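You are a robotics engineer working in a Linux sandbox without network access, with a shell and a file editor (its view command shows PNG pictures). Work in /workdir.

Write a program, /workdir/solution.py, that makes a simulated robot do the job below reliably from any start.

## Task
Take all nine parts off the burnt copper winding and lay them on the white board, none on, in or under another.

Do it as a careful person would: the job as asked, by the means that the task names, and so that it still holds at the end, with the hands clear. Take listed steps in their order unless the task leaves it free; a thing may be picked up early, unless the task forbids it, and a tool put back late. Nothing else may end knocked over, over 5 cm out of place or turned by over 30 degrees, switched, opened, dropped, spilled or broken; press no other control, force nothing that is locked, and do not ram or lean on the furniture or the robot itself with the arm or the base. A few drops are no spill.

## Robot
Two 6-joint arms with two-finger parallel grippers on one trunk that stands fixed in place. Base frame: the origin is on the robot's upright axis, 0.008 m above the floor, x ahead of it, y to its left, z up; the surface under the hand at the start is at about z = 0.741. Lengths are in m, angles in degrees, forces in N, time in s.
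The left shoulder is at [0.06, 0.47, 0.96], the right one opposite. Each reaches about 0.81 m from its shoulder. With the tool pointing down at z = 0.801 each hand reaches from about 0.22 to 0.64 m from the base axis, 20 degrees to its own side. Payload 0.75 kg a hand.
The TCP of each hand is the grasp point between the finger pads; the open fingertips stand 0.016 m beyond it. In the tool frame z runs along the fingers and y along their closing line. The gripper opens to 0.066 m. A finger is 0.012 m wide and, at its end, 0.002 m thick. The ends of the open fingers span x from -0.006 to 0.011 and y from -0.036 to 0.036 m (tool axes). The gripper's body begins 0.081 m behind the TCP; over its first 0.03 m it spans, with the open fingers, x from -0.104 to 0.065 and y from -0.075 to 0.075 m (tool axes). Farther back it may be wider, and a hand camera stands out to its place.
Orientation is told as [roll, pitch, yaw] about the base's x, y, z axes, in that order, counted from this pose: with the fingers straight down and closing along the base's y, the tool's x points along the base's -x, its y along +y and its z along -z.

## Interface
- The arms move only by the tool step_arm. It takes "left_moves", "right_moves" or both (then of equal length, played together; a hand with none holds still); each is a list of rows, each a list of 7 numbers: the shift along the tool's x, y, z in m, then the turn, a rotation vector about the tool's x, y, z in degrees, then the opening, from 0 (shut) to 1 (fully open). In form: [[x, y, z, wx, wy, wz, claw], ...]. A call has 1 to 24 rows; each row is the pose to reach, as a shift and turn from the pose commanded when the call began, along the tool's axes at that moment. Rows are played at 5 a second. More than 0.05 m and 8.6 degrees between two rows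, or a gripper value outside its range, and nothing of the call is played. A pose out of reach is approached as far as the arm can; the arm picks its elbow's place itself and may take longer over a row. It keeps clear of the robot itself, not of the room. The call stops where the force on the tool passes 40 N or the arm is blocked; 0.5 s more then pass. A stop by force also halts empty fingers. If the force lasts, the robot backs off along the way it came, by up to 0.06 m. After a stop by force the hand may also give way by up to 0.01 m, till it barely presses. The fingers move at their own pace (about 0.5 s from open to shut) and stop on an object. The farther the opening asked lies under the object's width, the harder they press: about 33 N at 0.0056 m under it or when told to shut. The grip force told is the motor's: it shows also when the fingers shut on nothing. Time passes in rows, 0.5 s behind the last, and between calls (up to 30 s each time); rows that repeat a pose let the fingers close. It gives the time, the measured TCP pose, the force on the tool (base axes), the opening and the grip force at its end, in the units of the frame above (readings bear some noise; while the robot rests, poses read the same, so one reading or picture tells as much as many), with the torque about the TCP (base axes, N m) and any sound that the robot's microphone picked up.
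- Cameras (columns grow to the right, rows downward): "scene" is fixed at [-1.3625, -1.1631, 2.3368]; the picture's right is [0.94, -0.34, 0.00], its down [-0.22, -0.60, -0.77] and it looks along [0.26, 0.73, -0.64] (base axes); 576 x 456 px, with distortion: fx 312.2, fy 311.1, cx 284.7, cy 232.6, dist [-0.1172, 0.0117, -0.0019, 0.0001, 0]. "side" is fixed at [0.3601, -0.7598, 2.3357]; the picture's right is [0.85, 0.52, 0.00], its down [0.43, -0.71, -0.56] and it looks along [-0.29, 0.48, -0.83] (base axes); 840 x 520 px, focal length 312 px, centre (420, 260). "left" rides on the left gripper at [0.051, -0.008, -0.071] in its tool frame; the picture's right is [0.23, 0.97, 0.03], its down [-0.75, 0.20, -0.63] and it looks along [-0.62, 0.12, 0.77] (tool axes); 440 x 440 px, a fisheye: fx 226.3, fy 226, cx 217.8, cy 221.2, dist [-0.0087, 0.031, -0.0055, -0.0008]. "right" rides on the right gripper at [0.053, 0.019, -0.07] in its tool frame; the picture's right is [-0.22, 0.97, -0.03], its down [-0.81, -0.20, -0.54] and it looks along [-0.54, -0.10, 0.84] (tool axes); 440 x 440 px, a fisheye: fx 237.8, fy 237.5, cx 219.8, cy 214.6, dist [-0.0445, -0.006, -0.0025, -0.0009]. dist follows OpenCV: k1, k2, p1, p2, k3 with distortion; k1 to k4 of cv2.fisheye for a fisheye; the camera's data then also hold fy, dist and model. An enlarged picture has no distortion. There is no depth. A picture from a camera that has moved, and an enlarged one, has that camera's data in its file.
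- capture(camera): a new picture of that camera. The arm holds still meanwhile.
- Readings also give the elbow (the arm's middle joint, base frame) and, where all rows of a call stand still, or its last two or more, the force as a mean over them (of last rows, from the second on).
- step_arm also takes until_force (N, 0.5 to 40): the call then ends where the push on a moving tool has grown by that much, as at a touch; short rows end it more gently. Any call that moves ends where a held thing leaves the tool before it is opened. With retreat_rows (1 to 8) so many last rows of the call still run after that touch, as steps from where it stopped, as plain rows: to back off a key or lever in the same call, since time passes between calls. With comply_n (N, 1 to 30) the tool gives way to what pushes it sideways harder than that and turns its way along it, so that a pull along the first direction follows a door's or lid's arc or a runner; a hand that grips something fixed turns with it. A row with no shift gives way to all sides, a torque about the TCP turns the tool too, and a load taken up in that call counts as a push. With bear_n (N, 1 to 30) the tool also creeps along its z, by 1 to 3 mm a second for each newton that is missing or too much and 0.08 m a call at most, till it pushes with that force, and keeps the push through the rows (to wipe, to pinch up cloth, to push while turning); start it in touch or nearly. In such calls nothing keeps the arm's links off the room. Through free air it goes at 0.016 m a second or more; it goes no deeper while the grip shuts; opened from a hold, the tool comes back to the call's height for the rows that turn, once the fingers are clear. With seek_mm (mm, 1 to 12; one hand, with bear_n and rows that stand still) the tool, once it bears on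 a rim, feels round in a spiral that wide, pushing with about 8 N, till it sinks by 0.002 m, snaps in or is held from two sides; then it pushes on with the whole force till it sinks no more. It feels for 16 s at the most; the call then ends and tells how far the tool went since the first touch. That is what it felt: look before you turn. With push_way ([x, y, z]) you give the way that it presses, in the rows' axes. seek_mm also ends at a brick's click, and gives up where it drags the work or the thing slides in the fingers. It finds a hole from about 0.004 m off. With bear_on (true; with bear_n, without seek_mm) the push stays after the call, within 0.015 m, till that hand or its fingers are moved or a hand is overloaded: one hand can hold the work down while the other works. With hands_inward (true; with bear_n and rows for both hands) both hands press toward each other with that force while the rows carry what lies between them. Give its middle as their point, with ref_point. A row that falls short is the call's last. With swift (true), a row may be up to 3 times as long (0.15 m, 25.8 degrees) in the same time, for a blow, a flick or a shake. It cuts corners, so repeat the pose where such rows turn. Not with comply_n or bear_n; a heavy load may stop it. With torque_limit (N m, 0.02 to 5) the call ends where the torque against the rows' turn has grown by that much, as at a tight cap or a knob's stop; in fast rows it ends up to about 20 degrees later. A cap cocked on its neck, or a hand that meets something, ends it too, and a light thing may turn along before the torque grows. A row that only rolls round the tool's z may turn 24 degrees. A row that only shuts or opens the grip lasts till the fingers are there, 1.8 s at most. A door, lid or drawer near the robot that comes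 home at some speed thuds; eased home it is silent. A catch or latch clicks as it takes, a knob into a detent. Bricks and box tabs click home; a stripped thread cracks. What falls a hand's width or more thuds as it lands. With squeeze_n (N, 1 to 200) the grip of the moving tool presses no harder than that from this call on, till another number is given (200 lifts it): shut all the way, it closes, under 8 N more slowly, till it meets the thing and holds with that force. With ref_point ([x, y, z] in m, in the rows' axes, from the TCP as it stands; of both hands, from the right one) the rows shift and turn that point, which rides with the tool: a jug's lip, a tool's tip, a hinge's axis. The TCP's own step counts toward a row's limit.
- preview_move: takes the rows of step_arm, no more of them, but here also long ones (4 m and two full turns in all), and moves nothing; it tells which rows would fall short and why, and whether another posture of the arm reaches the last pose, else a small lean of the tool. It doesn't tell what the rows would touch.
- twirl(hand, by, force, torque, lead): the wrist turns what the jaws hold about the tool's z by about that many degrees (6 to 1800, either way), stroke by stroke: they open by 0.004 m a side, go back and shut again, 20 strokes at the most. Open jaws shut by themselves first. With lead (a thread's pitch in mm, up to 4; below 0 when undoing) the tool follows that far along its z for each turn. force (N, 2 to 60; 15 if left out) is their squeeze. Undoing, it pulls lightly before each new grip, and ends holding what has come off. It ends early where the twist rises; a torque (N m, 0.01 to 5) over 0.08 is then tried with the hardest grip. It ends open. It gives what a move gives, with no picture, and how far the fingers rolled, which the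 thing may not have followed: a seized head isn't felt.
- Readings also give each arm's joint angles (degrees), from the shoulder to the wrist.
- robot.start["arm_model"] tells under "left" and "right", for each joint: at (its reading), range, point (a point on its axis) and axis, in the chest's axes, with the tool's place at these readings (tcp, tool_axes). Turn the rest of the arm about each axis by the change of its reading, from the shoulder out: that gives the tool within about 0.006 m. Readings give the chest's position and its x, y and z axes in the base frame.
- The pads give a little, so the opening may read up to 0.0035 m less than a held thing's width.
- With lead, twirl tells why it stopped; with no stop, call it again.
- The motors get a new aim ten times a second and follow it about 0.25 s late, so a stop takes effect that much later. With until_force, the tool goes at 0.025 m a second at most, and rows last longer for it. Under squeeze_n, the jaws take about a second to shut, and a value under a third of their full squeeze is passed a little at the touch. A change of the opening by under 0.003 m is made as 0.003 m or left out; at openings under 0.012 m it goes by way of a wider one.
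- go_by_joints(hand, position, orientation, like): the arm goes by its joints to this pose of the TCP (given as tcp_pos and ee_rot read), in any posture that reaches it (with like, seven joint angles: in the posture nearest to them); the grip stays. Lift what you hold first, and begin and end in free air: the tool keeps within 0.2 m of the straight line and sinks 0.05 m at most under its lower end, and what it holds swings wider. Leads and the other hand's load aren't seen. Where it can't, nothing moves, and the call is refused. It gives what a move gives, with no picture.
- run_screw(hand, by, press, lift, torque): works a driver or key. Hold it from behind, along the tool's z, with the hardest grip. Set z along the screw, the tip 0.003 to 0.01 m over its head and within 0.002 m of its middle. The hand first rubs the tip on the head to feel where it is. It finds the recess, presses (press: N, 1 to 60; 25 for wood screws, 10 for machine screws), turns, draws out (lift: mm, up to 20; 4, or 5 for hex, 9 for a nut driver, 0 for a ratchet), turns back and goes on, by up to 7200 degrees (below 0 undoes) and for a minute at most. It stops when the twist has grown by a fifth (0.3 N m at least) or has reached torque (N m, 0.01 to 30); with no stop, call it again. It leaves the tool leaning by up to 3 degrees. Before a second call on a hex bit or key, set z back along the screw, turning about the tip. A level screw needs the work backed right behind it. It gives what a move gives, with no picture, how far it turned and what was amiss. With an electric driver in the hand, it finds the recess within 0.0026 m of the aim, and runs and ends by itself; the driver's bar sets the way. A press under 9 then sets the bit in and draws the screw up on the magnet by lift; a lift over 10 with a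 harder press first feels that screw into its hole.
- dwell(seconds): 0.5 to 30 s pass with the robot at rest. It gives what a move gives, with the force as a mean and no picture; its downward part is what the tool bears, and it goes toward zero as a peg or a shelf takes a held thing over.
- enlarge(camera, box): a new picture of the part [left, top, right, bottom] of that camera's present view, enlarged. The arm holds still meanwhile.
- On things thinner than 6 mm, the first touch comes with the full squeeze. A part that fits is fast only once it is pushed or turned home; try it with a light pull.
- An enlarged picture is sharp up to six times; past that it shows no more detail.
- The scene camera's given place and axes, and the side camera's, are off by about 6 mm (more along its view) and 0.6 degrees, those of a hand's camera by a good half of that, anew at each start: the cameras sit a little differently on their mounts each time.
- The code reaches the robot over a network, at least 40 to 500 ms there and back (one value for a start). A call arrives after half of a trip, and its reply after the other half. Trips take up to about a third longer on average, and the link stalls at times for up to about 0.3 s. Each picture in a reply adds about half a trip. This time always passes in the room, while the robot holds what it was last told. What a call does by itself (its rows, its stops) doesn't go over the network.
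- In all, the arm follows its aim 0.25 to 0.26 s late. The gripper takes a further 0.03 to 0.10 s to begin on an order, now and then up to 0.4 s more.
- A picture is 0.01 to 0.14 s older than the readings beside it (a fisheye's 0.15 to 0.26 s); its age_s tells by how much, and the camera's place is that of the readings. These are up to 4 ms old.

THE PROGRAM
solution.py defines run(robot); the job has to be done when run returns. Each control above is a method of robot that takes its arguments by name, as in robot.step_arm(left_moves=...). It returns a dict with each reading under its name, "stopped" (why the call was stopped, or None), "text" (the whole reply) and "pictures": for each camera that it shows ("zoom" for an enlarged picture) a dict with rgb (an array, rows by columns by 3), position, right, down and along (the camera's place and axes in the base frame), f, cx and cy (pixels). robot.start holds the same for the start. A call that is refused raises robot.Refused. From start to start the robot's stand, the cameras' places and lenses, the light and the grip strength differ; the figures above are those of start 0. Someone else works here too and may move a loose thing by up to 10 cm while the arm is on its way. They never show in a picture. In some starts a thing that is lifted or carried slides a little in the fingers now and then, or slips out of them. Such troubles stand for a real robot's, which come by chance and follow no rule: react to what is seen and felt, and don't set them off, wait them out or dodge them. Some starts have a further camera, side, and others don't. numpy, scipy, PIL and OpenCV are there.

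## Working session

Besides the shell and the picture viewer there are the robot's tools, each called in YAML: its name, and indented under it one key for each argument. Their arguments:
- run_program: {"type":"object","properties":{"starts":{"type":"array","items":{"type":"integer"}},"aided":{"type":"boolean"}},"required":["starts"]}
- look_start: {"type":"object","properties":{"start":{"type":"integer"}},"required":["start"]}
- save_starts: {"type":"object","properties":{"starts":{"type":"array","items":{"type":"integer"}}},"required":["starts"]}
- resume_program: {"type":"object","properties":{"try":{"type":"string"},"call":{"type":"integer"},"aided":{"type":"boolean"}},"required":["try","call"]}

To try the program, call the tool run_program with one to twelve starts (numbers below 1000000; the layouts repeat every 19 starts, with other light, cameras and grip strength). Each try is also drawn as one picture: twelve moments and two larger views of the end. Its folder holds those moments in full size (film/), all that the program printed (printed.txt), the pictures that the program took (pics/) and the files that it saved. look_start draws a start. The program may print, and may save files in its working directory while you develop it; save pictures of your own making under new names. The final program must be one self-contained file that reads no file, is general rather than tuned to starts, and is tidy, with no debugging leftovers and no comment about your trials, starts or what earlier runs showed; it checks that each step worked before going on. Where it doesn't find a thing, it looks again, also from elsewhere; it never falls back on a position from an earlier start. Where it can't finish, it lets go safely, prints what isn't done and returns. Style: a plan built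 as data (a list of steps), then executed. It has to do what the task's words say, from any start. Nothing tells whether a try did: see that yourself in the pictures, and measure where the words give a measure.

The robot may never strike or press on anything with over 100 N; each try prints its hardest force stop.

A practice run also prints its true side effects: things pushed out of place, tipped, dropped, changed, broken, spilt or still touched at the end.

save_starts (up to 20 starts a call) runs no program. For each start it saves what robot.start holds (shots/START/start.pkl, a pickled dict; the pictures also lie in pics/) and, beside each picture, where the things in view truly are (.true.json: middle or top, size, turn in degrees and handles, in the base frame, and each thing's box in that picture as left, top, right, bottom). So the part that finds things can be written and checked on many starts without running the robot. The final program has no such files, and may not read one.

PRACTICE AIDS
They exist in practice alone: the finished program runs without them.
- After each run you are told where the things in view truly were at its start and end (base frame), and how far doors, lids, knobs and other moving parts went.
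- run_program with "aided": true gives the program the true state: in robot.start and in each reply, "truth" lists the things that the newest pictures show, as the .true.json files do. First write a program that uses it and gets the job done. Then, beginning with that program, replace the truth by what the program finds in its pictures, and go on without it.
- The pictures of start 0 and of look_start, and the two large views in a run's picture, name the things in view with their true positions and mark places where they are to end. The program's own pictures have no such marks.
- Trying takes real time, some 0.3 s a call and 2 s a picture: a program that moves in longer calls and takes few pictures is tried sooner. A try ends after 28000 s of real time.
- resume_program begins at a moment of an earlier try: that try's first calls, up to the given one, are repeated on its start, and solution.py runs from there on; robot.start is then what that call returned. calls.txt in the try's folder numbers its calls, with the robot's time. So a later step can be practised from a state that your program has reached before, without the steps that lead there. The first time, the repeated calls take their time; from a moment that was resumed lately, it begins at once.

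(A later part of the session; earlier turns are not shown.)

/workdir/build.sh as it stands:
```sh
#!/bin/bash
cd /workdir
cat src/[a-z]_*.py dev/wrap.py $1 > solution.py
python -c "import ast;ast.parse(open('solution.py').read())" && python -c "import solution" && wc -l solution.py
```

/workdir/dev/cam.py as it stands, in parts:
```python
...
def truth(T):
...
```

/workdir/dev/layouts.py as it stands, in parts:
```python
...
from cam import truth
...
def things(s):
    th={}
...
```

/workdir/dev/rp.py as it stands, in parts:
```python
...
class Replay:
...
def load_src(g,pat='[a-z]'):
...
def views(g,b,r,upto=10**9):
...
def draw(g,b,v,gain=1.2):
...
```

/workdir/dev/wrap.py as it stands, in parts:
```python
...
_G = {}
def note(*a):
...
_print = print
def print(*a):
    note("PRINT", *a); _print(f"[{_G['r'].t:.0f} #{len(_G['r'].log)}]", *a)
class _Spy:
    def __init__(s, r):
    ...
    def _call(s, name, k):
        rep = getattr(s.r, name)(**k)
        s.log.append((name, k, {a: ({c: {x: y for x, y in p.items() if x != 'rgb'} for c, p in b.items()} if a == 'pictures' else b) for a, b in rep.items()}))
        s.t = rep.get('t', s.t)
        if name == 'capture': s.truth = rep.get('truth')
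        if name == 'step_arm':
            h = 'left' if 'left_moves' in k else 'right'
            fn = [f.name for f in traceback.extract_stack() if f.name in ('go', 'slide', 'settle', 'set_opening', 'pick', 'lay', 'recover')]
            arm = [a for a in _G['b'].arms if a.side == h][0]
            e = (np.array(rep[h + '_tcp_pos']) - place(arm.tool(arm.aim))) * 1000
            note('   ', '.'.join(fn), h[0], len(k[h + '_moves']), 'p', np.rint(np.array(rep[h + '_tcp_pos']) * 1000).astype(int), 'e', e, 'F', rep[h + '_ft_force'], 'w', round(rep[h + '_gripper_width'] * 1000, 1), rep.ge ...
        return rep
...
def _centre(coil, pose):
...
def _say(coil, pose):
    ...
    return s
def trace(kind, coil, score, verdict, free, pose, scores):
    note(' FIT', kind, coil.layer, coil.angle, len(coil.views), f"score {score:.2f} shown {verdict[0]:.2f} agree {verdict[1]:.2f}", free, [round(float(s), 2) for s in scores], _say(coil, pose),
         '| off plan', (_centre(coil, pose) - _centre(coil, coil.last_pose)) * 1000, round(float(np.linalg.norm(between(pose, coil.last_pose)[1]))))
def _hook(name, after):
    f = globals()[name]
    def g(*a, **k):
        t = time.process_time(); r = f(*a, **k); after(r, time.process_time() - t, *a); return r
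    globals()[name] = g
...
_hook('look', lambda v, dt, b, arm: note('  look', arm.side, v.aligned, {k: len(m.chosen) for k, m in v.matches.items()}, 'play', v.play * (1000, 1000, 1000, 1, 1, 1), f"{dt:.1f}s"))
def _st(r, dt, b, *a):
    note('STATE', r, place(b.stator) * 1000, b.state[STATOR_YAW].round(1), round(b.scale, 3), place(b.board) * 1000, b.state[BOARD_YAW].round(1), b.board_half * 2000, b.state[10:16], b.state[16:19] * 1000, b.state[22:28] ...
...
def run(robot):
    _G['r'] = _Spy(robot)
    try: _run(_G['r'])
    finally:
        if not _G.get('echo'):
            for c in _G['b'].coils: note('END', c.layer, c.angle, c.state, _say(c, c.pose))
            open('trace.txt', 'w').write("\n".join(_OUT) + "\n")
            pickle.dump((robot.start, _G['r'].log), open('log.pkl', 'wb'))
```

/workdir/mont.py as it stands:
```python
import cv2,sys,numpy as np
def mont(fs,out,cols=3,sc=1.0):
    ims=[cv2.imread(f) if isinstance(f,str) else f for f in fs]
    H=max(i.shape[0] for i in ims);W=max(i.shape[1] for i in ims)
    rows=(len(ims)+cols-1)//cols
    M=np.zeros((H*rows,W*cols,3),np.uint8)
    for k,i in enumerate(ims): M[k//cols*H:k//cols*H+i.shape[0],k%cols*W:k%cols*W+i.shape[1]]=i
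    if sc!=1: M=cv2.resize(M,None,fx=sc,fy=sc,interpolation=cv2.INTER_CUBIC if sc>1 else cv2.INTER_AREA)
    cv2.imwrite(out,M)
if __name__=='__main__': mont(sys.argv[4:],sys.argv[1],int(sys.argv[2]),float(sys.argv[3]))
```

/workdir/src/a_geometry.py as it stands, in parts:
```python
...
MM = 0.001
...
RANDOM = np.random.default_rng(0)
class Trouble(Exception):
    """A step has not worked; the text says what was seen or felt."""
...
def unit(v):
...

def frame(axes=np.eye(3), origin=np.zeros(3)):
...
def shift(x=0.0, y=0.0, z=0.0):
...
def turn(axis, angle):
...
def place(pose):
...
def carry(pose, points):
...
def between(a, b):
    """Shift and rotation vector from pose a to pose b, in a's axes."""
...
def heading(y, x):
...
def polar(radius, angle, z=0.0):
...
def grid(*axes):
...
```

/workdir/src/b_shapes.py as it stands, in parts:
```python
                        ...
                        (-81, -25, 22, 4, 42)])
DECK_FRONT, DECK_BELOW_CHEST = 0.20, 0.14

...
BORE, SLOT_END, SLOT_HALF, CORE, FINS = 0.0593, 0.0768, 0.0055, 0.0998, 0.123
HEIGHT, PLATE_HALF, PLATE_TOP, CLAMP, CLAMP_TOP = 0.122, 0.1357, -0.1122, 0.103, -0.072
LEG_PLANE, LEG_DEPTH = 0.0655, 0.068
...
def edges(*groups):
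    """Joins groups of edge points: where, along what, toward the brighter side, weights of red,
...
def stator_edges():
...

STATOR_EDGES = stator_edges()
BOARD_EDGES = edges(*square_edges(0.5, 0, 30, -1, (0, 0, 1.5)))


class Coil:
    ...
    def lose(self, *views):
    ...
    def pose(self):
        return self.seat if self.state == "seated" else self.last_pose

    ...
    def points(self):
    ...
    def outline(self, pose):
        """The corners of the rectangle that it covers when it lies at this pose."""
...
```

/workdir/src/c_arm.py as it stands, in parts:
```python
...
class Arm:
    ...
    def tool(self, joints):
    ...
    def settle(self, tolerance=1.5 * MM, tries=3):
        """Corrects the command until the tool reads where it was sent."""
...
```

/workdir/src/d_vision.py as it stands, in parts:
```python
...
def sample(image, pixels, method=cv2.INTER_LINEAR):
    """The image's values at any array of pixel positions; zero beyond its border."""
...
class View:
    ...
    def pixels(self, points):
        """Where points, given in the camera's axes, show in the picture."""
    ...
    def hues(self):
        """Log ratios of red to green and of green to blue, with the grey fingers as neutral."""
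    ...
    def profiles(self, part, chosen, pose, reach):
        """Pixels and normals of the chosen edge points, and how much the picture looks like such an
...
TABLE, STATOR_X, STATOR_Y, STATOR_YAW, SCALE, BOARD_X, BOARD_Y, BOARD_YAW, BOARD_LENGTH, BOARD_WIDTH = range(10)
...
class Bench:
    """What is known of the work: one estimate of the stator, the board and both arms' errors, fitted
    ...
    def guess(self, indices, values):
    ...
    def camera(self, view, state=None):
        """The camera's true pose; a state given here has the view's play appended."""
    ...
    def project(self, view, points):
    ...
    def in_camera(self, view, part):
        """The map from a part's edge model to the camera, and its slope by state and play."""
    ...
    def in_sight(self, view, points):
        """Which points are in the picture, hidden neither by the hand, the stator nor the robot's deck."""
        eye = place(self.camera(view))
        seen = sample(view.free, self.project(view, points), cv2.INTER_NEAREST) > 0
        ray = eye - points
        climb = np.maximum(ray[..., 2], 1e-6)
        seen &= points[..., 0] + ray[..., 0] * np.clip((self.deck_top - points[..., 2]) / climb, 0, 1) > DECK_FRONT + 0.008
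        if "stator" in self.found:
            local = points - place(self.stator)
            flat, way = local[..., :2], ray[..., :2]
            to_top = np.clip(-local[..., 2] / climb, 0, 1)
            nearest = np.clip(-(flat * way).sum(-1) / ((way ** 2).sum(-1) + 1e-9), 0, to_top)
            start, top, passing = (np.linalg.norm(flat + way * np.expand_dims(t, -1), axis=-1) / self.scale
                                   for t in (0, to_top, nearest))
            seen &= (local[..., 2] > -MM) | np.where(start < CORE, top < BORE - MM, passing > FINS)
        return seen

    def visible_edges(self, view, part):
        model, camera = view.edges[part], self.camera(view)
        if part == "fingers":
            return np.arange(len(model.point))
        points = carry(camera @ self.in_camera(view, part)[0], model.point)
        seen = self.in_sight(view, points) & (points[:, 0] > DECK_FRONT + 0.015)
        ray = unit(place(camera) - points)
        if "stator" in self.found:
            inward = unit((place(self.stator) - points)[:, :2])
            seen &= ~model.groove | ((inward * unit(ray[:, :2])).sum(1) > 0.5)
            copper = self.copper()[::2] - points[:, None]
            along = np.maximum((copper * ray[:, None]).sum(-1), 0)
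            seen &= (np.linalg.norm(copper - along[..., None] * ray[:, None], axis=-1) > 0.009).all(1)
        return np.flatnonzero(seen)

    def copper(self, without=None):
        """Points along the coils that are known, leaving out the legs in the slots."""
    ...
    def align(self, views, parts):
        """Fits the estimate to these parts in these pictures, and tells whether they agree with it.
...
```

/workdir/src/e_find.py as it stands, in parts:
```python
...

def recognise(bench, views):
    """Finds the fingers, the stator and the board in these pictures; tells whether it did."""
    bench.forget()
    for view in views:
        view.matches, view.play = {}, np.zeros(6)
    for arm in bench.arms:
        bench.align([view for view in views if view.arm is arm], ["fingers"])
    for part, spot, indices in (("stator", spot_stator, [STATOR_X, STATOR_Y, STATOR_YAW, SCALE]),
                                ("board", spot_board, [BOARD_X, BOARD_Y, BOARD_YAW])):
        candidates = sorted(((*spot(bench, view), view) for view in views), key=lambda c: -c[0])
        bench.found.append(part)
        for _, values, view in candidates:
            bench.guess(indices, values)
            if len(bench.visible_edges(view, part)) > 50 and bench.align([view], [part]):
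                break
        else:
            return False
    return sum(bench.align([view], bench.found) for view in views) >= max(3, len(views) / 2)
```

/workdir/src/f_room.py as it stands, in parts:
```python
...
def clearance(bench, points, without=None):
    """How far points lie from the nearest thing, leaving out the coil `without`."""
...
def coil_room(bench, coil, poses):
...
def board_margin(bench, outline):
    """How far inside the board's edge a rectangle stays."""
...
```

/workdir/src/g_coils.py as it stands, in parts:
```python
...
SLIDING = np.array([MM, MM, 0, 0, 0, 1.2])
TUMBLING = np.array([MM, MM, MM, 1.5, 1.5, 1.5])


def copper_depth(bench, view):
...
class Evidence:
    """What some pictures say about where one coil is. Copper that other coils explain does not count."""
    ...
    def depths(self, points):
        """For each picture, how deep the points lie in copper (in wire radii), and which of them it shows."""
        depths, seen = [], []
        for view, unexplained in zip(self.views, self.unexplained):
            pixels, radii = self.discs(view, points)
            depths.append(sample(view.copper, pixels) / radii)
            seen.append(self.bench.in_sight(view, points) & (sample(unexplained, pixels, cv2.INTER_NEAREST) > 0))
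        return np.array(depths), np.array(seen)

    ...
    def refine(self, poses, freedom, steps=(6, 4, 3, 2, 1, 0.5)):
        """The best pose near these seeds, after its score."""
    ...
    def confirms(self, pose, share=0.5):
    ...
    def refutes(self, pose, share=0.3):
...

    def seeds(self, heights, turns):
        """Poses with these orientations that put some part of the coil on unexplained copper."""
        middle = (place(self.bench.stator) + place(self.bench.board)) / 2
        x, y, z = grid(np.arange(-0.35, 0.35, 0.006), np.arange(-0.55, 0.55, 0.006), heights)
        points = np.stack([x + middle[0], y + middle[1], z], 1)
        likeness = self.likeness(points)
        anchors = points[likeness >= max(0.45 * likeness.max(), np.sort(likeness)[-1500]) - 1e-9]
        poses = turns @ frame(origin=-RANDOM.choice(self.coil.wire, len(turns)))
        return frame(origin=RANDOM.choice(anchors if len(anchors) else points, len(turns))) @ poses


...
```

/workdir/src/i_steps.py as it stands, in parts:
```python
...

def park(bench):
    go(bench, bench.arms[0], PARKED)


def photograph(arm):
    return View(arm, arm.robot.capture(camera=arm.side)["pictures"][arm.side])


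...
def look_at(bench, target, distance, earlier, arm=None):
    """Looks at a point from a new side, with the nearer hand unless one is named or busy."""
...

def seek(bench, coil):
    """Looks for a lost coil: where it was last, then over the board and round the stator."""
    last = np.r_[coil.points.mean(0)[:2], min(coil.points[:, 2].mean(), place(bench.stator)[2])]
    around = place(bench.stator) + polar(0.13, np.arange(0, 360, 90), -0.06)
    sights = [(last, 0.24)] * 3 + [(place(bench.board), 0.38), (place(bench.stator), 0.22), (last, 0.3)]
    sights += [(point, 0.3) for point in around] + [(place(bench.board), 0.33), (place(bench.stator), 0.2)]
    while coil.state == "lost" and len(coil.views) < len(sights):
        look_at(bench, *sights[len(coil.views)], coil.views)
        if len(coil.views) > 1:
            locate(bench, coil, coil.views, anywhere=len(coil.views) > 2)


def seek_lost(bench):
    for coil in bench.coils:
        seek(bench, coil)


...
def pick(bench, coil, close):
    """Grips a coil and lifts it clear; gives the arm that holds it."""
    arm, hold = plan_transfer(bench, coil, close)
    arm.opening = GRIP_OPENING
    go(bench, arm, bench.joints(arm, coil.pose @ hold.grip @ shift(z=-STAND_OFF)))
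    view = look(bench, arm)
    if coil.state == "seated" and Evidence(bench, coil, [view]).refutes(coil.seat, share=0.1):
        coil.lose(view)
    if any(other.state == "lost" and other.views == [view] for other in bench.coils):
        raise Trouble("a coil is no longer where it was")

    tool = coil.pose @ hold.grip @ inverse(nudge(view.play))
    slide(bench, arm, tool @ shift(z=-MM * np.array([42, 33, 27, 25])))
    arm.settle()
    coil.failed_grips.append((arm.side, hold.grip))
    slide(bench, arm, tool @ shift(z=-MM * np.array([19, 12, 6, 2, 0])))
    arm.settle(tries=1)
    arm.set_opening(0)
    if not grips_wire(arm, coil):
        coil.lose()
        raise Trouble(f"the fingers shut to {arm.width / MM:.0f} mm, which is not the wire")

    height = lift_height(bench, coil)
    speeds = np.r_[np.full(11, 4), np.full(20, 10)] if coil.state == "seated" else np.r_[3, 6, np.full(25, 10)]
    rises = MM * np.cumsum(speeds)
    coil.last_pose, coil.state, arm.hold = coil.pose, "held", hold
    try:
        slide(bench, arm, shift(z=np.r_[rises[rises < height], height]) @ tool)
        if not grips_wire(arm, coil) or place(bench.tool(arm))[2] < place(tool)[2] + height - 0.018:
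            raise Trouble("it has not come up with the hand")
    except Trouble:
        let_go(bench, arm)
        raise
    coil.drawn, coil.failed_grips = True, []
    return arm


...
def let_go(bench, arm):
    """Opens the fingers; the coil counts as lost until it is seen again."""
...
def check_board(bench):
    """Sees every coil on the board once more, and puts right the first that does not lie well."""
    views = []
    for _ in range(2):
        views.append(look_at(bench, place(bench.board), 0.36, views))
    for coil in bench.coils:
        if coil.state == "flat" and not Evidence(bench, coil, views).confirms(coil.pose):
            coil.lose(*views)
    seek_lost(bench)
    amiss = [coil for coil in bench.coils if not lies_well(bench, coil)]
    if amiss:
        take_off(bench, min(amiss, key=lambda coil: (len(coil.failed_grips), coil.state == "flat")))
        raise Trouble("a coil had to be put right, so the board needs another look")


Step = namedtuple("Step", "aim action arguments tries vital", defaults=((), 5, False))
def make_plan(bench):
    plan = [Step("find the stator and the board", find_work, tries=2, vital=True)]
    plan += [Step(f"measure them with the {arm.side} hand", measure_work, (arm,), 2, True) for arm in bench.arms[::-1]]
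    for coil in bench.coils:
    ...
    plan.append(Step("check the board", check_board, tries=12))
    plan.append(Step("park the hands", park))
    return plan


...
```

View /workdir/start0/pics/000_left.png

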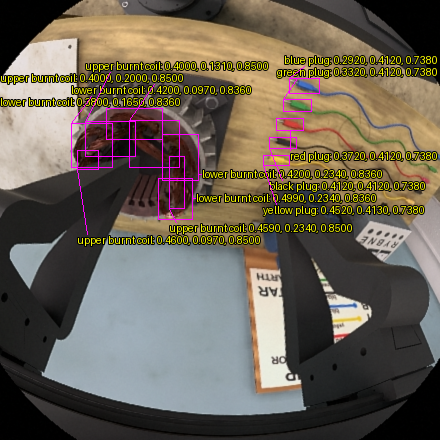

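```bash
cd /workdir && cat > dev/t9.py <<'E'
from rp import *
from cam import truth
from layouts import things
load_src(globals())
np.set_printoptions(precision=1,suppress=True,linewidth=200)
def err(b,T):
    s=b.state;return 'stator',(place(b.stator)-T['c'])*1000,round((s[STATOR_YAW]-T['yaw']+180)%360-180,1),round(s[SCALE]/T['s'],3),'board',(place(b.board)-T['B'])*1000,round(s[BOARD_YAW]-T['byaw'],1),b.board_half*2000
if __name__=='__main__':
  for d in sys.argv[1:]:
    s=int(d.split('start')[1]);T=truth(things(s))
    r=Replay(d);b=Bench(r);V=list(views(globals(),b,r,12 if '005' in d else 99))[:4 if '005' in d else 6]
    t=time.time();ok=recognise(b,V)
    print(s,ok,[''.join(k[0] for k in v.matches) for v in V],*err(b,T),round(time.time()-t,1),flush=True)
E
cd /workdir && time python dev/t9.py runs/005* runs/006*
```

```text
0 True ['fsb', 'fsb', 'fsb', 'fsb'] stator [ 3.5  1.9 -1.9] -44.8 0.997 board [ 1.1  0.6 -1.5] -0.2 [419.3 378.3] 3.1
12 True ['fs', 'fsb', 'fsb', 'fsb'] stator [ 0.   3.5 -2.8] -0.3 1.0 board [-1.4  3.3 -2.8] -0.2 [418.8 378.9] 3.2
1 True ['fsb', 'fsb', 'fsb', 'fsb', 'fsb', 'fsb'] stator [-4.3  2.   4. ] -0.2 0.996 board [-4.4  5.   4.5] -0.2 [415.5 374.4] 4.8
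10 True ['fsb', 'fsb', 'fsb', 'fb', 'fsb', 'fsb'] stator [ 6.1  0.5 -5.9] -0.8 1.009 board [14.7 -4.3 -6.8] -0.6 [401.  383.4] 4.7
11 True ['fsb', 'fsb', 'fsb', 'fsb', 'fsb', 'fsb'] stator [-0.2  1.3 -1.3] 59.3 1.005 board [-5.8 -0.3 -2. ] -0.6 [419.4 378.8] 4.6
13 True ['fsb', 'fsb', 'fsb', 'fsb', 'fsb', 'fsb'] stator [-3.8  2.4 -0.8] 0.3 0.999 board [-2.4  1.8 -0.7] 0.2 [418.8 378.1] 4.6
14 True ['fsb', 'fsb', 'fsb', 'fsb', 'fsb', 'fsb'] stator [-6.1  3.   2.1] 0.4 0.992 board [-2.   6.3  3.1] 0.6 [416.3 375.8] 4.6
17 True ['fsb', 'fsb', 'fsb', 'fsb', 'fsb', 'fsb'] stator [-1.  -2.   1.5] -0.8 0.991 board [-3.3 -0.5  2.5] -0.6 [416.6 375.8] 4.6
2 True ['fsb', 'fsb', 'fsb', 'fsb', 'fsb', 'fsb'] stator [-2.3  4.2 -2.1] -0.5 1.004 board [-2.9  2.9 -2.6] -0.4 [419.2 378.8] 4.5
3 True ['fsb', 'fsb', 'fsb', 'fsb', 'fsb', 'fsb'] stator [-3.1  4.9  5. ] 0.4 0.997 board [-2.1  6.4  5.3] 0.2 [420.4 375.8] 4.4
4 True ['fsb', 'fsb', 'fsb', 'fsb', 'fsb', 'fsb'] stator [-0.3  3.8  1.1] 0.2 0.995 board [1.1 4.2 1.7] 0.3 [418.6 377.5] 4.5
5 True ['fsb', 'fsb', 'fsb', 'fb', 'fsb', 'fsb'] stator [-0.7 -2.5 -0.6] -0.8 0.998 board [-7.6 -1.3 -0.4] -0.9 [421.5 376.6] 4.4
7 True ['fsb', 'fsb', 'fsb', 'fsb', 'fsb', 'fsb'] stator [3.  1.2 6.1] -1.2 0.988 board [-1.6  5.   7.5] -1.1 [414.8 374.3] 4.6
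9 True ['fsb', 'fsb', 'fsb', 'fsb', 'fsb', 'fsb'] stator [ 4.  -1.2  6.2] 0.8 0.996 board [4.8 1.6 6.7] 0.7 [414.7 374.9] 4.6
real	1m2.686s
user	1m14.201s
sys	0m0.352s
```

```bash
cd /workdir && cat > dev/t10.py <<'E'
from t9 import *
ims=[]
for d in sys.argv[1:]:
    s=int(d.split('start')[1]);T=truth(things(s))
    r=Replay(d);b=Bench(r);V=list(views(globals(),b,r,12 if '005' in d else 99))[:4 if '005' in d else 6]
    ok=recognise(b,V)
    for v in (V+V)[:6]:
        x,y=np.meshgrid(np.linspace(-.16,.16,260),np.linspace(.16,-.16,260))
        P=np.stack([x,y,0*x],-1)+place(b.stator)
        ims.append(np.clip(sample(v.rgb,b.project(v,P),cv2.INTER_CUBIC)[...,::-1]*1.5,0,255).astype(np.uint8))
mont(ims,'tmp/m.png',6)
E
python dev/t10.py runs/005_start0 runs/006_start11 runs/006_start10 runs/005_start12
```

```text
(no output)
```

View /workdir/tmp/m.png

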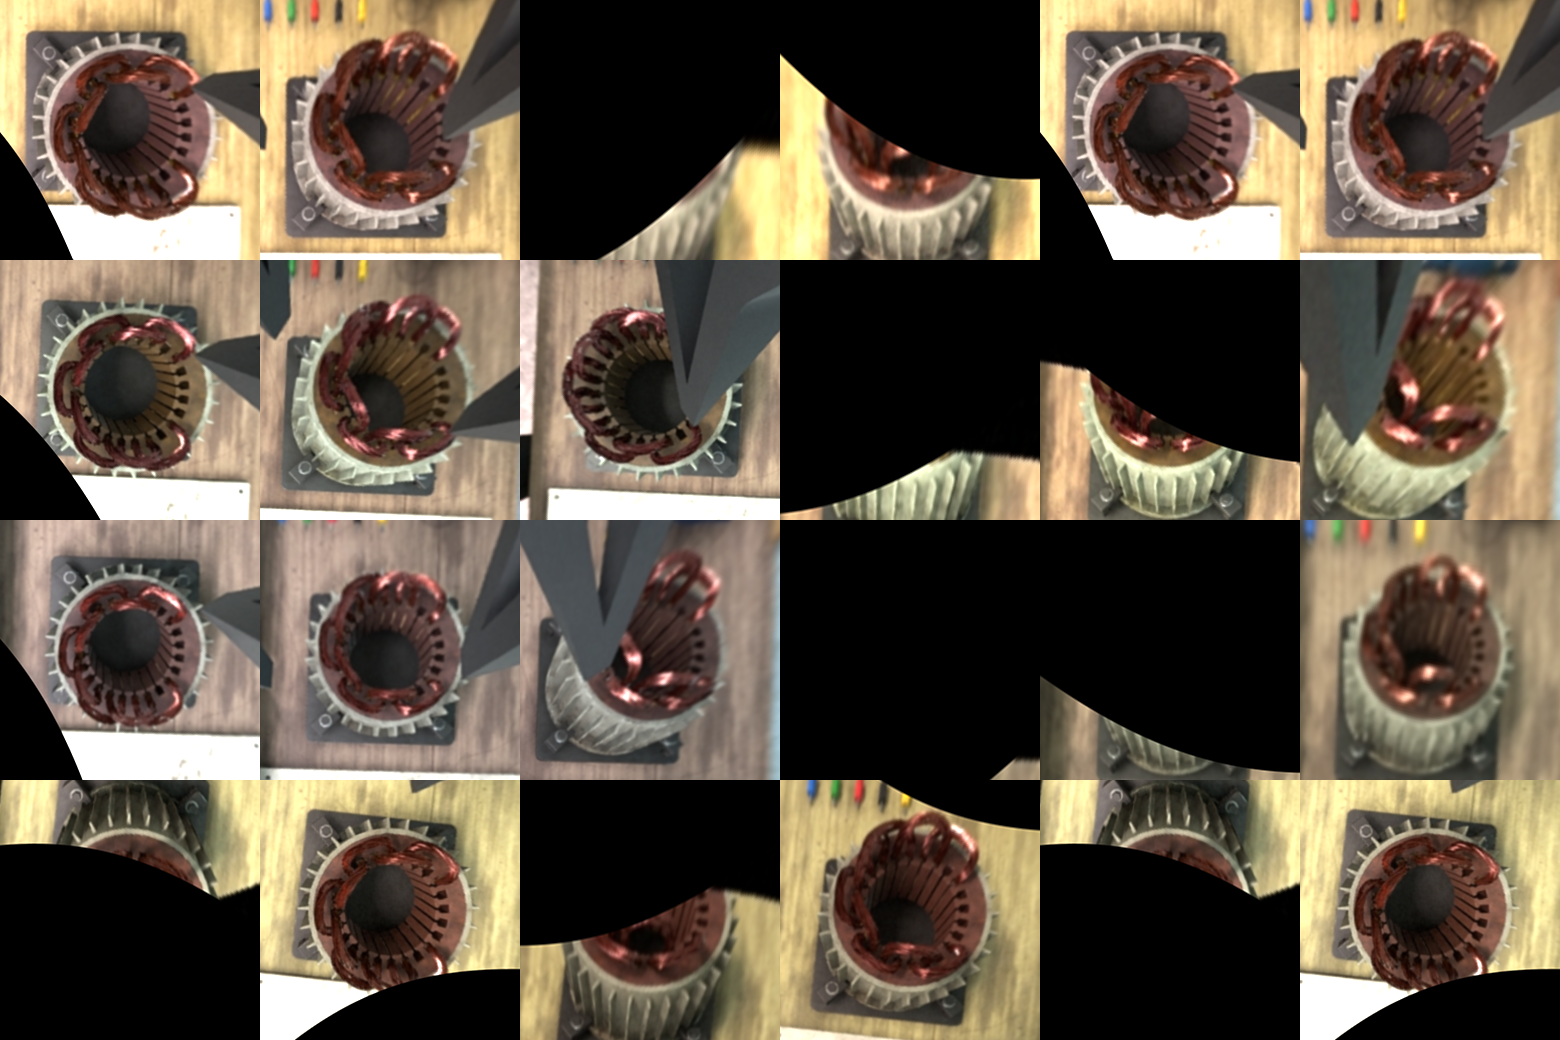

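```bash
cd /workdir && cat > dev/t11.py <<'E'
from t9 import *
np.set_printoptions(precision=0,suppress=True,linewidth=220)
PL=np.flatnonzero(STATOR_EDGES.point[:,2]==PLATE_TOP)
for d in sys.argv[1:]:
    s=int(d.split('start')[1]);T=truth(things(s))
    r=Replay(d);b=Bench(r);V=list(views(globals(),b,r,12 if '005' in d else 99))[:4 if '005' in d else 6]
    ok=recognise(b,V)
    y0=b.state[STATOR_YAW];y0-=15*round((y0-T['yaw'])/15)
    V=[v for v in V if 'stator' in v.matches and len(v.matches['stator'].chosen)>30]
    maps=[]
    for v in V:
        red=v.hues()[0];l=np.log(v.rgb[...,0]+10)
        rough=cv2.GaussianBlur(np.abs(l-cv2.GaussianBlur(l,(0,0),2)),(0,0),1.5)
        maps.append(np.dstack([np.clip(red,0,.9),rough]))
    S=[]
    for k in range(24):
        b.state[STATOR_YAW]=y0+15*k;e=[];m=[]
        heads=b.copper()[1:]
        for v,mp in zip(V,maps):
            ch=np.intersect1d(b.visible_edges(v,'stator'),PL)
            if len(ch): e+=list(np.tanh(3*v.profiles('stator',ch,b.in_camera(v,'stator')[0],3)[2].max(1)))
            px=b.project(v,heads);m+=list(sample(mp,px)[sample(v.free,px,0)>0])
        S.append([np.mean(e),*np.mean(m,0)])
    S=np.array(S);S=(S-S.mean(0))
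    print(s,'plate',(S[:6,0]*100),'red',S[::6,1]*1000,S[:,1].argmax(),'rough',S[::6,2]*1e4,S[:,2].argmax())
E
time python dev/t11.py runs/005* runs/006*
```

```text
0 plate [ 42.  -2. -11. -14. -13.  -2.] red [100. -49.  31. -29.] 0 rough [ 14.   5.  56. -47.] 8
12 plate [ 39.  -2. -11. -12. -11.  -2.] red [127. -46.  13. -43.] 0 rough [ 15.  36.   6. -47.] 10
1 plate [ 34.  -1. -10. -12. -10.  -0.] red [172. -49.   7. -61.] 0 rough [ 26.  36.  42. -77.] 10
10 plate [ 32.  -3. -10. -10.  -8.  -1.] red [121. -44.  12. -30.] 0 rough [ 81. -15.  68. -89.] 8
11 plate [ 36.  -3.  -9. -11.  -9.  -4.] red [133. -46.  21. -46.] 0 rough [ 51.  33.  27. -59.] 2
13 plate [ 32.  -2.  -9. -12.  -9.  -1.] red [197. -61.  17. -62.] 0 rough [ 18.  33.  74. -67.] 8
14 plate [ 36.  -2. -10. -12. -10.  -1.] red [141. -46.  -3. -46.] 0 rough [ 72.   2.  35. -97.] 0
17 plate [ 36.  -3. -12. -12.  -9.  -0.] red [133. -44.   6. -40.] 0 rough [ 62.  13.  56. -84.] 0
2 plate [ 40.  -1. -12. -14. -12.  -1.] red [132. -50.  13. -41.] 0 rough [ 34.  -2.  56. -73.] 11
3 plate [28. -2. -8. -7. -9. -2.] red [160. -57.  23. -53.] 0 rough [ 24. -24.  -5. -41.] 23
4 plate [ 31.  -3.  -8. -10.  -8.  -2.] red [146. -46.  -2. -44.] 0 rough [ 44.  13.  27. -57.] 10
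5 plate [33. -6. -9. -6. -8. -3.] red [184. -73.  47. -58.] 0 rough [  3.  39. -25.  -7.] 6
7 plate [ 36.  -2. -10. -12. -11.  -1.] red [128. -35.  -2. -45.] 0 rough [ 74.  12.  21. -43.] 0
9 plate [ 33.  -2. -10. -10.  -9.  -3.] red [155. -60.  14. -39.] 0 rough [ 66.  -4.  73. -52.] 12
real	1m10.663s
user	1m22.250s
sys	0m0.340s
```

```bash
cd /workdir && cat > dev/t10.py <<'E'
from t9 import *
ims=[]
for d in sys.argv[1:]:
    s=int(d.split('start')[1]);T=truth(things(s));print(T)
    r=Replay(d);b=Bench(r);V=list(views(globals(),b,r,12 if '005' in d else 99))[:4 if '005' in d else 6]
    ok=recognise(b,V);print(*err(b,T))
    for v in V:
        im=draw(globals(),b,v,1)
        for part,m in v.matches.items():
            for p in v.pixels(carry(b.in_camera(v,part)[0],v.edges[part].point[b.visible_edges(v,part)])): cv2.circle(im,np.rint(p).astype(int).tolist(),1,(0,0,255),-1)
            for p in m.pixel: cv2.circle(im,np.rint(p).astype(int).tolist(),0,(0,255,0),-1)
        ims.append(im)
mont(ims,'tmp/m.png',3)
E
python dev/t10.py runs/006_start10
```

```text
{'c': array([0.4, 0.2, 0.8]), 's': 0.8681318681318683, 'yaw': -1.0, 'B': array([ 0.4, -0.2,  0.7]), 'byaw': -1.0}
stator [ 6.1  0.5 -5.8] -0.8 1.009 board [14.8 -4.3 -6.8] -0.6 [401.  383.4]
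```

View /workdir/tmp/m.png

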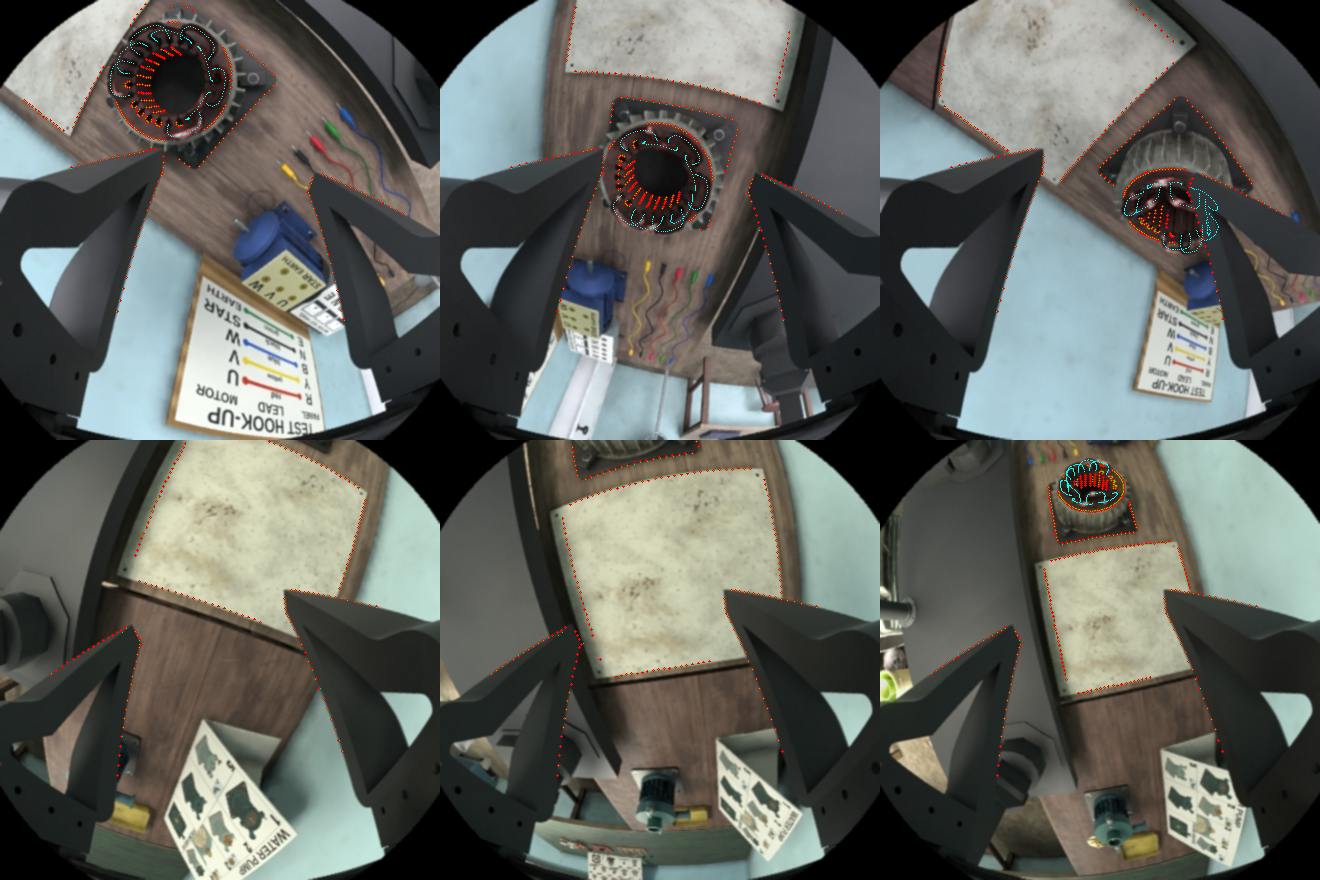

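```bash
cd /workdir && python - <<'E'
import re
def sub(f,a,b,n=1):
    s=open(f).read();assert s.count(a)>=1,(f,a);open(f,'w').write(s.replace(a,b) if n==0 else s.replace(a,b,n))
sub('src/d_vision.py','np.where(start < CORE, top < BORE - MM, passing > FINS)','np.where(start < BORE + MM, top < BORE - MM, passing > FINS)')
sub('src/d_vision.py','(points[:, 0] > DECK_FRONT + 0.015)','(points[:, 0] > DECK_FRONT + DECK_SHADOW)')
sub('src/b_shapes.py','DECK_FRONT, DECK_BELOW_CHEST = 0.20, 0.14','DECK_FRONT, DECK_BELOW_CHEST, DECK_SHADOW = 0.20, 0.14, 0.05')
sub('src/b_shapes.py','STATOR_EDGES = stator_edges()\n','STATOR_EDGES = stator_edges()\nPLATE_EDGES = np.flatnonzero(STATOR_EDGES.point[:, 2] == PLATE_TOP)\n')
sub('src/e_find.py','''def recognise(bench, views):''','''def orient(bench, views):
    """Turns the stator by whole slots to where its square plate and the coils' heads fit best."""
    yaws = bench.state[STATOR_YAW] + np.arange(0, 360, 15)
    reds, scores = [np.clip(view.hues()[0], 0, 0.9) for view in views], []
    for yaw in yaws:
        bench.guess(STATOR_YAW, yaw)
        plate, heads = [0], [0]
        for view, red in zip(views, reds):
            chosen = np.intersect1d(bench.visible_edges(view, "stator"), PLATE_EDGES)
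            if len(chosen):
                plate += list(view.profiles("stator", chosen, bench.in_camera(view, "stator")[0], 3)[2].max(1))
            pixels = bench.project(view, bench.copper())
            heads += list(sample(red, pixels)[sample(view.free, pixels, cv2.INTER_NEAREST) > 0])
        scores.append(np.tanh(3 * np.array(plate)).mean() + 3 * np.mean(heads))
    bench.guess(STATOR_YAW, yaws[np.argmax(scores)])
    for view in views:
        view.matches.pop("stator", None)


def recognise(bench, views):''')
sub('src/e_find.py','''    return sum(bench.align([view], bench.found) for view in views) >= max(3, len(views) / 2)''','''    orient(bench, [view for view in views if bench.align([view], bench.found)])
    views = sorted(views, key=lambda view: -len(bench.visible_edges(view, "stator")))
    return sum(bench.align([view], bench.found) for view in views) >= max(3, len(views) / 2)''')
E
time python dev/t9.py runs/005* runs/006*
```

```text
0 True ['fsb', 'fsb', 'fsb', 'fsb'] stator [ 1.1  2.6 -2.1] -0.1 0.994 board [-1.5  2.6 -1.4] -0.1 [417.7 376.9] 4.0
12 True ['fs', 'fsb', 'fsb', 'fsb'] stator [-0.2  3.6 -2.4] -0.3 1.0 board [-2.4  3.8 -2.4] -0.2 [420.1 378.4] 3.9
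1 True ['fsb', 'fsb', 'fsb', 'fsb', 'fsb', 'fsb'] stator [-4.3  2.1  3.9] -0.2 0.996 board [-4.3  5.1  4.4] -0.2 [415.7 374.4] 6.1
10 True ['fsb', 'fsb', 'fsb', 'fb', 'fsb', 'fsb'] stator [ 2.8 -0.5 -0.4] -1.0 1.002 board [-0.4 -1.9 -0.6] -0.9 [418.3 379.3] 6.1
11 True ['fsb', 'fsb', 'fsb', 'fsb', 'fsb', 'fsb'] stator [ 0.   2.6 -0.4] -0.5 1.006 board [-3.6  1.5 -1. ] -0.6 [415.2 378.3] 6.1
13 True ['fsb', 'fsb', 'fsb', 'fsb', 'fsb', 'fsb'] stator [-3.6  2.5 -0.8] 0.3 1.0 board [-1.9  1.8 -0.8] 0.3 [418.8 378.3] 6.2
14 True ['fsb', 'fsb', 'fsb', 'fsb', 'fsb', 'fsb'] stator [-5.9  3.7  2.9] 0.6 0.99 board [-3.3  7.6  4.1] 0.8 [420.2 375.3] 6.3
17 True ['fsb', 'fsb', 'fsb', 'fsb', 'fsb', 'fsb'] stator [-0.9 -2.1  1.6] -0.8 0.991 board [-3.4 -0.5  2.5] -0.6 [416.5 375.9] 6.5
2 True ['fsb', 'fsb', 'fsb', 'fsb', 'fsb', 'fsb'] stator [-2.   4.7 -1.6] -0.3 1.003 board [-2.5  3.8 -2. ] -0.3 [419.7 378.4] 6.4
3 True ['fsb', 'fsb', 'fsb', 'fsb', 'fsb', 'fsb'] stator [-3.9  4.8  5.8] 0.4 0.997 board [-2.5  6.3  6.1] 0.2 [420.3 376.1] 6.0
4 True ['fsb', 'fsb', 'fsb', 'fsb', 'fsb', 'fsb'] stator [-0.2  3.8  0.9] 0.2 0.995 board [1.1 4.2 1.5] 0.4 [418.9 377.6] 6.1
5 True ['fsb', 'fsb', 'fsb', 'fb', 'fsb', 'fsb'] stator [-0.5 -2.6  0.1] -0.7 0.994 board [-7.6 -1.3  0.7] -0.8 [421.5 376.9] 5.8
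7 True ['fsb', 'fsb', 'fsb', 'fsb', 'fsb', 'fsb'] stator [3.1 1.5 6.5] -1.1 0.987 board [-1.9  5.7  7.9] -1.0 [416.7 374.1] 6.1
9 True ['fsb', 'fsb', 'fsb', 'fsb', 'fsb', 'fsb'] stator [ 4.7 -1.2  5.7] 1.0 0.996 board [3.7 1.3 6.2] 0.8 [420.1 375.3] 6.1
real	1m23.228s
user	1m41.636s
sys	0m0.322s
```

```bash
cd /workdir && cat > dev/ed.py <<'E'
def sub(f,a,b,n=1):
    s=open(f).read();assert s.count(a)>=1,(f,a);open(f,'w').write(s.replace(a,b) if n==0 else s.replace(a,b,n))
def cut(f,a,z,b):
    """replace from a up to (not incl.) z; z=None: to the end"""
    s=open(f).read();i=s.index(a);j=len(s) if z is None else s.index(z,i);open(f,'w').write(s[:i]+b+s[j:])
E
python - <<'E'
import sys;sys.path.insert(0,'dev')
from ed import *
g='src/g_coils.py'
sub(g,'''TUMBLING = np.array([MM, MM, MM, 1.5, 1.5, 1.5])
''','''TUMBLING = np.array([MM, MM, MM, 1.5, 1.5, 1.5])
THINNEST = 2.4  # pixels of radius under which a wire no longer shows its colour
''')
sub(g,'''            seen.append(self.bench.in_sight(view, points) & (sample(unexplained, pixels, cv2.INTER_NEAREST) > 0))''',
'''            seen.append(self.bench.in_sight(view, points) & (radii > THINNEST)
                        & (sample(unexplained, pixels, cv2.INTER_NEAREST) > 0))''')
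cut(g,'    def seeds(self',None,'''    def seeds(self, points, turns):
        """Poses with these orientations that put the wire through those points that look most like it."""
        likeness = self.likeness(points)
        anchors = points[likeness >= min(max(0.45 * likeness.max(), np.sort(likeness)[-1500]), likeness.max())]
        poses = turns @ frame(origin=-RANDOM.choice(self.coil.wire, len(turns)))
        return frame(origin=RANDOM.choice(anchors, len(turns))) @ poses

    def fit_seated(self):
        """The best pose with the legs in their slots, after its score."""
        rises = np.arange(0, LEG_DEPTH, 2 * MM) * self.bench.scale
        poses = shift(z=rises) @ self.coil.seat
        scores = self.score(poses, SLIDING) + 0.08 * (rises == 0)
        return scores.max(), poses[scores.argmax()]

    def fit_flat(self):
        """The best pose flat on the board, after its score."""
        bench, coil, fits = self.bench, self.coil, []
        points = np.stack(grid(*(np.arange(-half, half, 4 * MM) for half in bench.board_half), coil.radius), 1)
        for rest in bench.board @ coil.rests:
            yaws = RANDOM.uniform(0, 360, 6000)
            yaws[0] = heading(*coil.pose[1::-1, 2]) - heading(*rest[1::-1, 2])
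            seeds = self.seeds(carry(bench.board, points), turn(Z, yaws) @ frame(rest[:3, :3]))
            seeds[0, :3, 3], seeds[:, 2, 3] = place(coil.pose), rest[2, 3]
            for score, pose in (self.refine(part, SLIDING) for part in (seeds[:1], seeds[1:])):
                fits.append((score + 0.02 * np.sign(pose[2, 0] * coil.pose[2, 0]), pose))
        return max(fits, key=lambda fit: fit[0])

    def fit_anywhere(self, hints):
        """The best pose on or near the stator and the board, after its score."""
        bench = self.bench
        spans = np.arange(-0.3, 0.3, 0.006), np.arange(-0.5, 0.5, 0.006), np.arange(0.006, 0.22, 0.008)
        points = np.stack(grid(*spans), 1) + np.r_[(place(bench.stator) + place(bench.board))[:2] / 2, bench.state[TABLE]]
        points = points[(np.linalg.norm((points - place(bench.stator))[:, :2], axis=1) < 0.26)
                        | (board_margin(bench, points[:, None]) > -0.1) & (points[:, 2] < bench.state[TABLE] + 0.06)]
        turns = frame(Rotation.from_quat(RANDOM.normal(size=(30000, 4))).as_matrix())
        seeds = self.seeds(points[clearance(bench, points, self.coil) > 0], turns)
        fits = [self.refine(part, TUMBLING, (8, 6, 4, 3, 2, 1.5, 1, 0.5))
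                for part in (*np.array(hints)[:, None], *np.split(seeds, 3))]
        return max(fits, key=lambda fit: fit[0])


def locate(bench, coil):
    """Seeks a lost coil in the pictures taken since: in its slots, flat on the board, or in any pose.
    Such a pose counts only once a further picture has led to it again."""
    evidence = Evidence(bench, coil, coil.views)
    if not coil.drawn:
        trace("seat", coil, *evidence.fit_seated(), evidence)
        coil.state, coil.last_pose = "seated", evidence.fit_seated()[1]
        return
    score, pose = evidence.fit_flat()
    trace("flat", coil, score, pose, evidence)
    free = board_margin(bench, coil.outline(pose)) > -0.02 and coil_room(bench, coil, pose) > -3 * MM
    if free and score > 0.2 and evidence.confirms(pose, share=0.6):
        coil.state, coil.last_pose = "flat", pose
    elif len(coil.views) > 2:
        score, pose = evidence.fit_anywhere([pose, coil.pose, coil.seat])
        trace("free", coil, score, pose, evidence)
        if score > 0.15 and evidence.confirms(pose, share=0.35):
            if np.linalg.norm(carry(pose, coil.wire)[coil.crown] - coil.points[coil.crown]) < 6 * MM:
                coil.state = "astray"
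            coil.last_pose = pose


def track(bench, view):
    """Checks the loose coils against a new picture; one that is no longer in its place counts as lost."""
    for coil in bench.coils:
        if coil.state in ("flat", "astray") and unit(place(bench.camera(view)) - coil.points.mean(0))[2] > 0.55:
            evidence = Evidence(bench, coil, [view])
            if evidence.refutes(coil.pose) and evidence.refutes(evidence.fit_nearby()):
                trace("gone", coil, 0, coil.pose, evidence)
                coil.lose(view)
''')
sub(g,'''    def fit_seated(self):''','''    def fit_nearby(self):
        return self.refine(self.coil.pose[None], SLIDING, (1.2, 0.8, 0.4))[1]

    def fit_seated(self):''')
b='src/b_shapes.py'
sub(b,'''return self.seat if self.state == "seated" else self.last_pose''','''return self.seat if self.last_pose is None else self.last_pose''')
i='src/i_steps.py'
cut(i,'def seek(bench, coil):','def seek_lost','''def seek(bench, coil):
    """Looks for a lost coil: where it was last thought to be, and in between over the board and the stator."""
    stator, board = place(bench.stator), place(bench.board)
    around = [(point, 0.28) for point in stator + polar(0.15, np.arange(0, 360, 90), -0.08)]
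    elsewhere = dict(zip(range(3, 20, 2), [(board, 0.36), (stator, 0.2), *around, (board, 0.3)]))
    while coil.state == "lost" and len(coil.views) <= max(elsewhere) + 1:
        last = np.minimum(coil.points.mean(0), (np.inf, np.inf, stator[2]))
        look_at(bench, *elsewhere.get(len(coil.views), (last, 0.24)), coil.views)
        if len(coil.views) > 1:
            locate(bench, coil)


''')
cut(i,'''    if coil.state == "seated" and Evidence(bench, coil, [view])''','''    tool = coil.pose @ hold.grip @ inverse''','''    if any(other.state == "lost" and other.views == [view] for other in bench.coils):
        raise Trouble("a coil is no longer where it was")
    if coil.state == "flat" and not confirm(bench, coil, [view], 0.4):
        raise Trouble("it does not look as it should from close by")

''')
sub(i,'''    except Trouble:
        let_go(bench, arm)
        raise
    coil.drawn, coil.failed_grips = True, []''','''    except Trouble:
        let_go(bench, arm)
        raise
    finally:
        coil.drawn |= place(bench.tool(arm))[2] > place(coil.seat @ hold.grip)[2] + 0.9 * LEG_DEPTH * bench.scale
    coil.failed_grips = []''')
sub(i,'arm.settle(tries=1)','arm.settle(tries=2)')
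sub(i,'''        if coil.state == "flat" and not Evidence(bench, coil, views).confirms(coil.pose):
            coil.lose(*views)''','''        if coil.state == "flat":
            confirm(bench, coil, views, 0.5)''')
sub(i,'''    plan.append(Step("park the hands", park))
''','')
cut(i,'def park(bench)','def photograph','')
s=open(g).read()
open(g,'w').write(s+'''

def confirm(bench, coil, views, share):
    """Tells whether the pictures show at least this share of a flat coil, about where it was.
    If so its pose is refined; if not it counts as lost."""
    evidence = Evidence(bench, coil, views)
    pose = evidence.fit_nearby()
    trace("near", coil, 0, pose, evidence)
    if evidence.confirms(pose, share):
        coil.last_pose = pose
    else:
        coil.lose(*views)
    return coil.state == "flat"
''')
w='dev/wrap.py'
cut(w,'def trace(','def _hook','''_SNAP = []
def trace(kind, coil, score, pose, ev):
    verdict = ev.verdict(pose); b = coil.bench
    note(' FIT', kind, coil.layer, coil.angle, len(ev.views), f"score {score:.2f} shown {verdict[0]:.2f} agree {verdict[1]:.2f}", _say(coil, pose),
         '| off plan', (_centre(coil, pose) - _centre(coil, coil.pose)) * 1000, round(float(np.linalg.norm(between(pose, coil.pose)[1]))))
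    _SNAP.append(dict(call=len(_G['r'].log), kind=kind, coil=b.coils.index(coil), state=b.state.copy(), pose=pose, score=score,
                      coils=[(c.state, c.last_pose, c.drawn) for c in b.coils], views=[(v.call, v.play.copy(), v.width) for v in ev.views]))
''')
sub(w,'''def _st(r''','''_hook('photograph', lambda v, dt, arm: setattr(v, 'call', len(_G['r'].log)))
def _st(r''')
sub(w,'''            pickle.dump((robot.start''','''            pickle.dump(_SNAP, open('snap.pkl', 'wb'))
            pickle.dump((robot.start''')
sub(w,'''    note("PRINT", *a); _print(f"[{_G['r'].t:.0f} #{len(_G['r'].log)}]", *a)''','''    note("PRINT", *a)
    if not a[0].startswith(('While', 'Drawing', 'Not done')): _print(f"[{_G['r'].t:.0f} #{len(_G['r'].log)}]", *a)''')
sub(w,'''        rep = getattr(s.r, name)(**k)''','''        if len(s.log) > 900: raise RuntimeError('too long')
        rep = getattr(s.r, name)(**k)''')
E
./build.sh
```

```text
1618 solution.py
```

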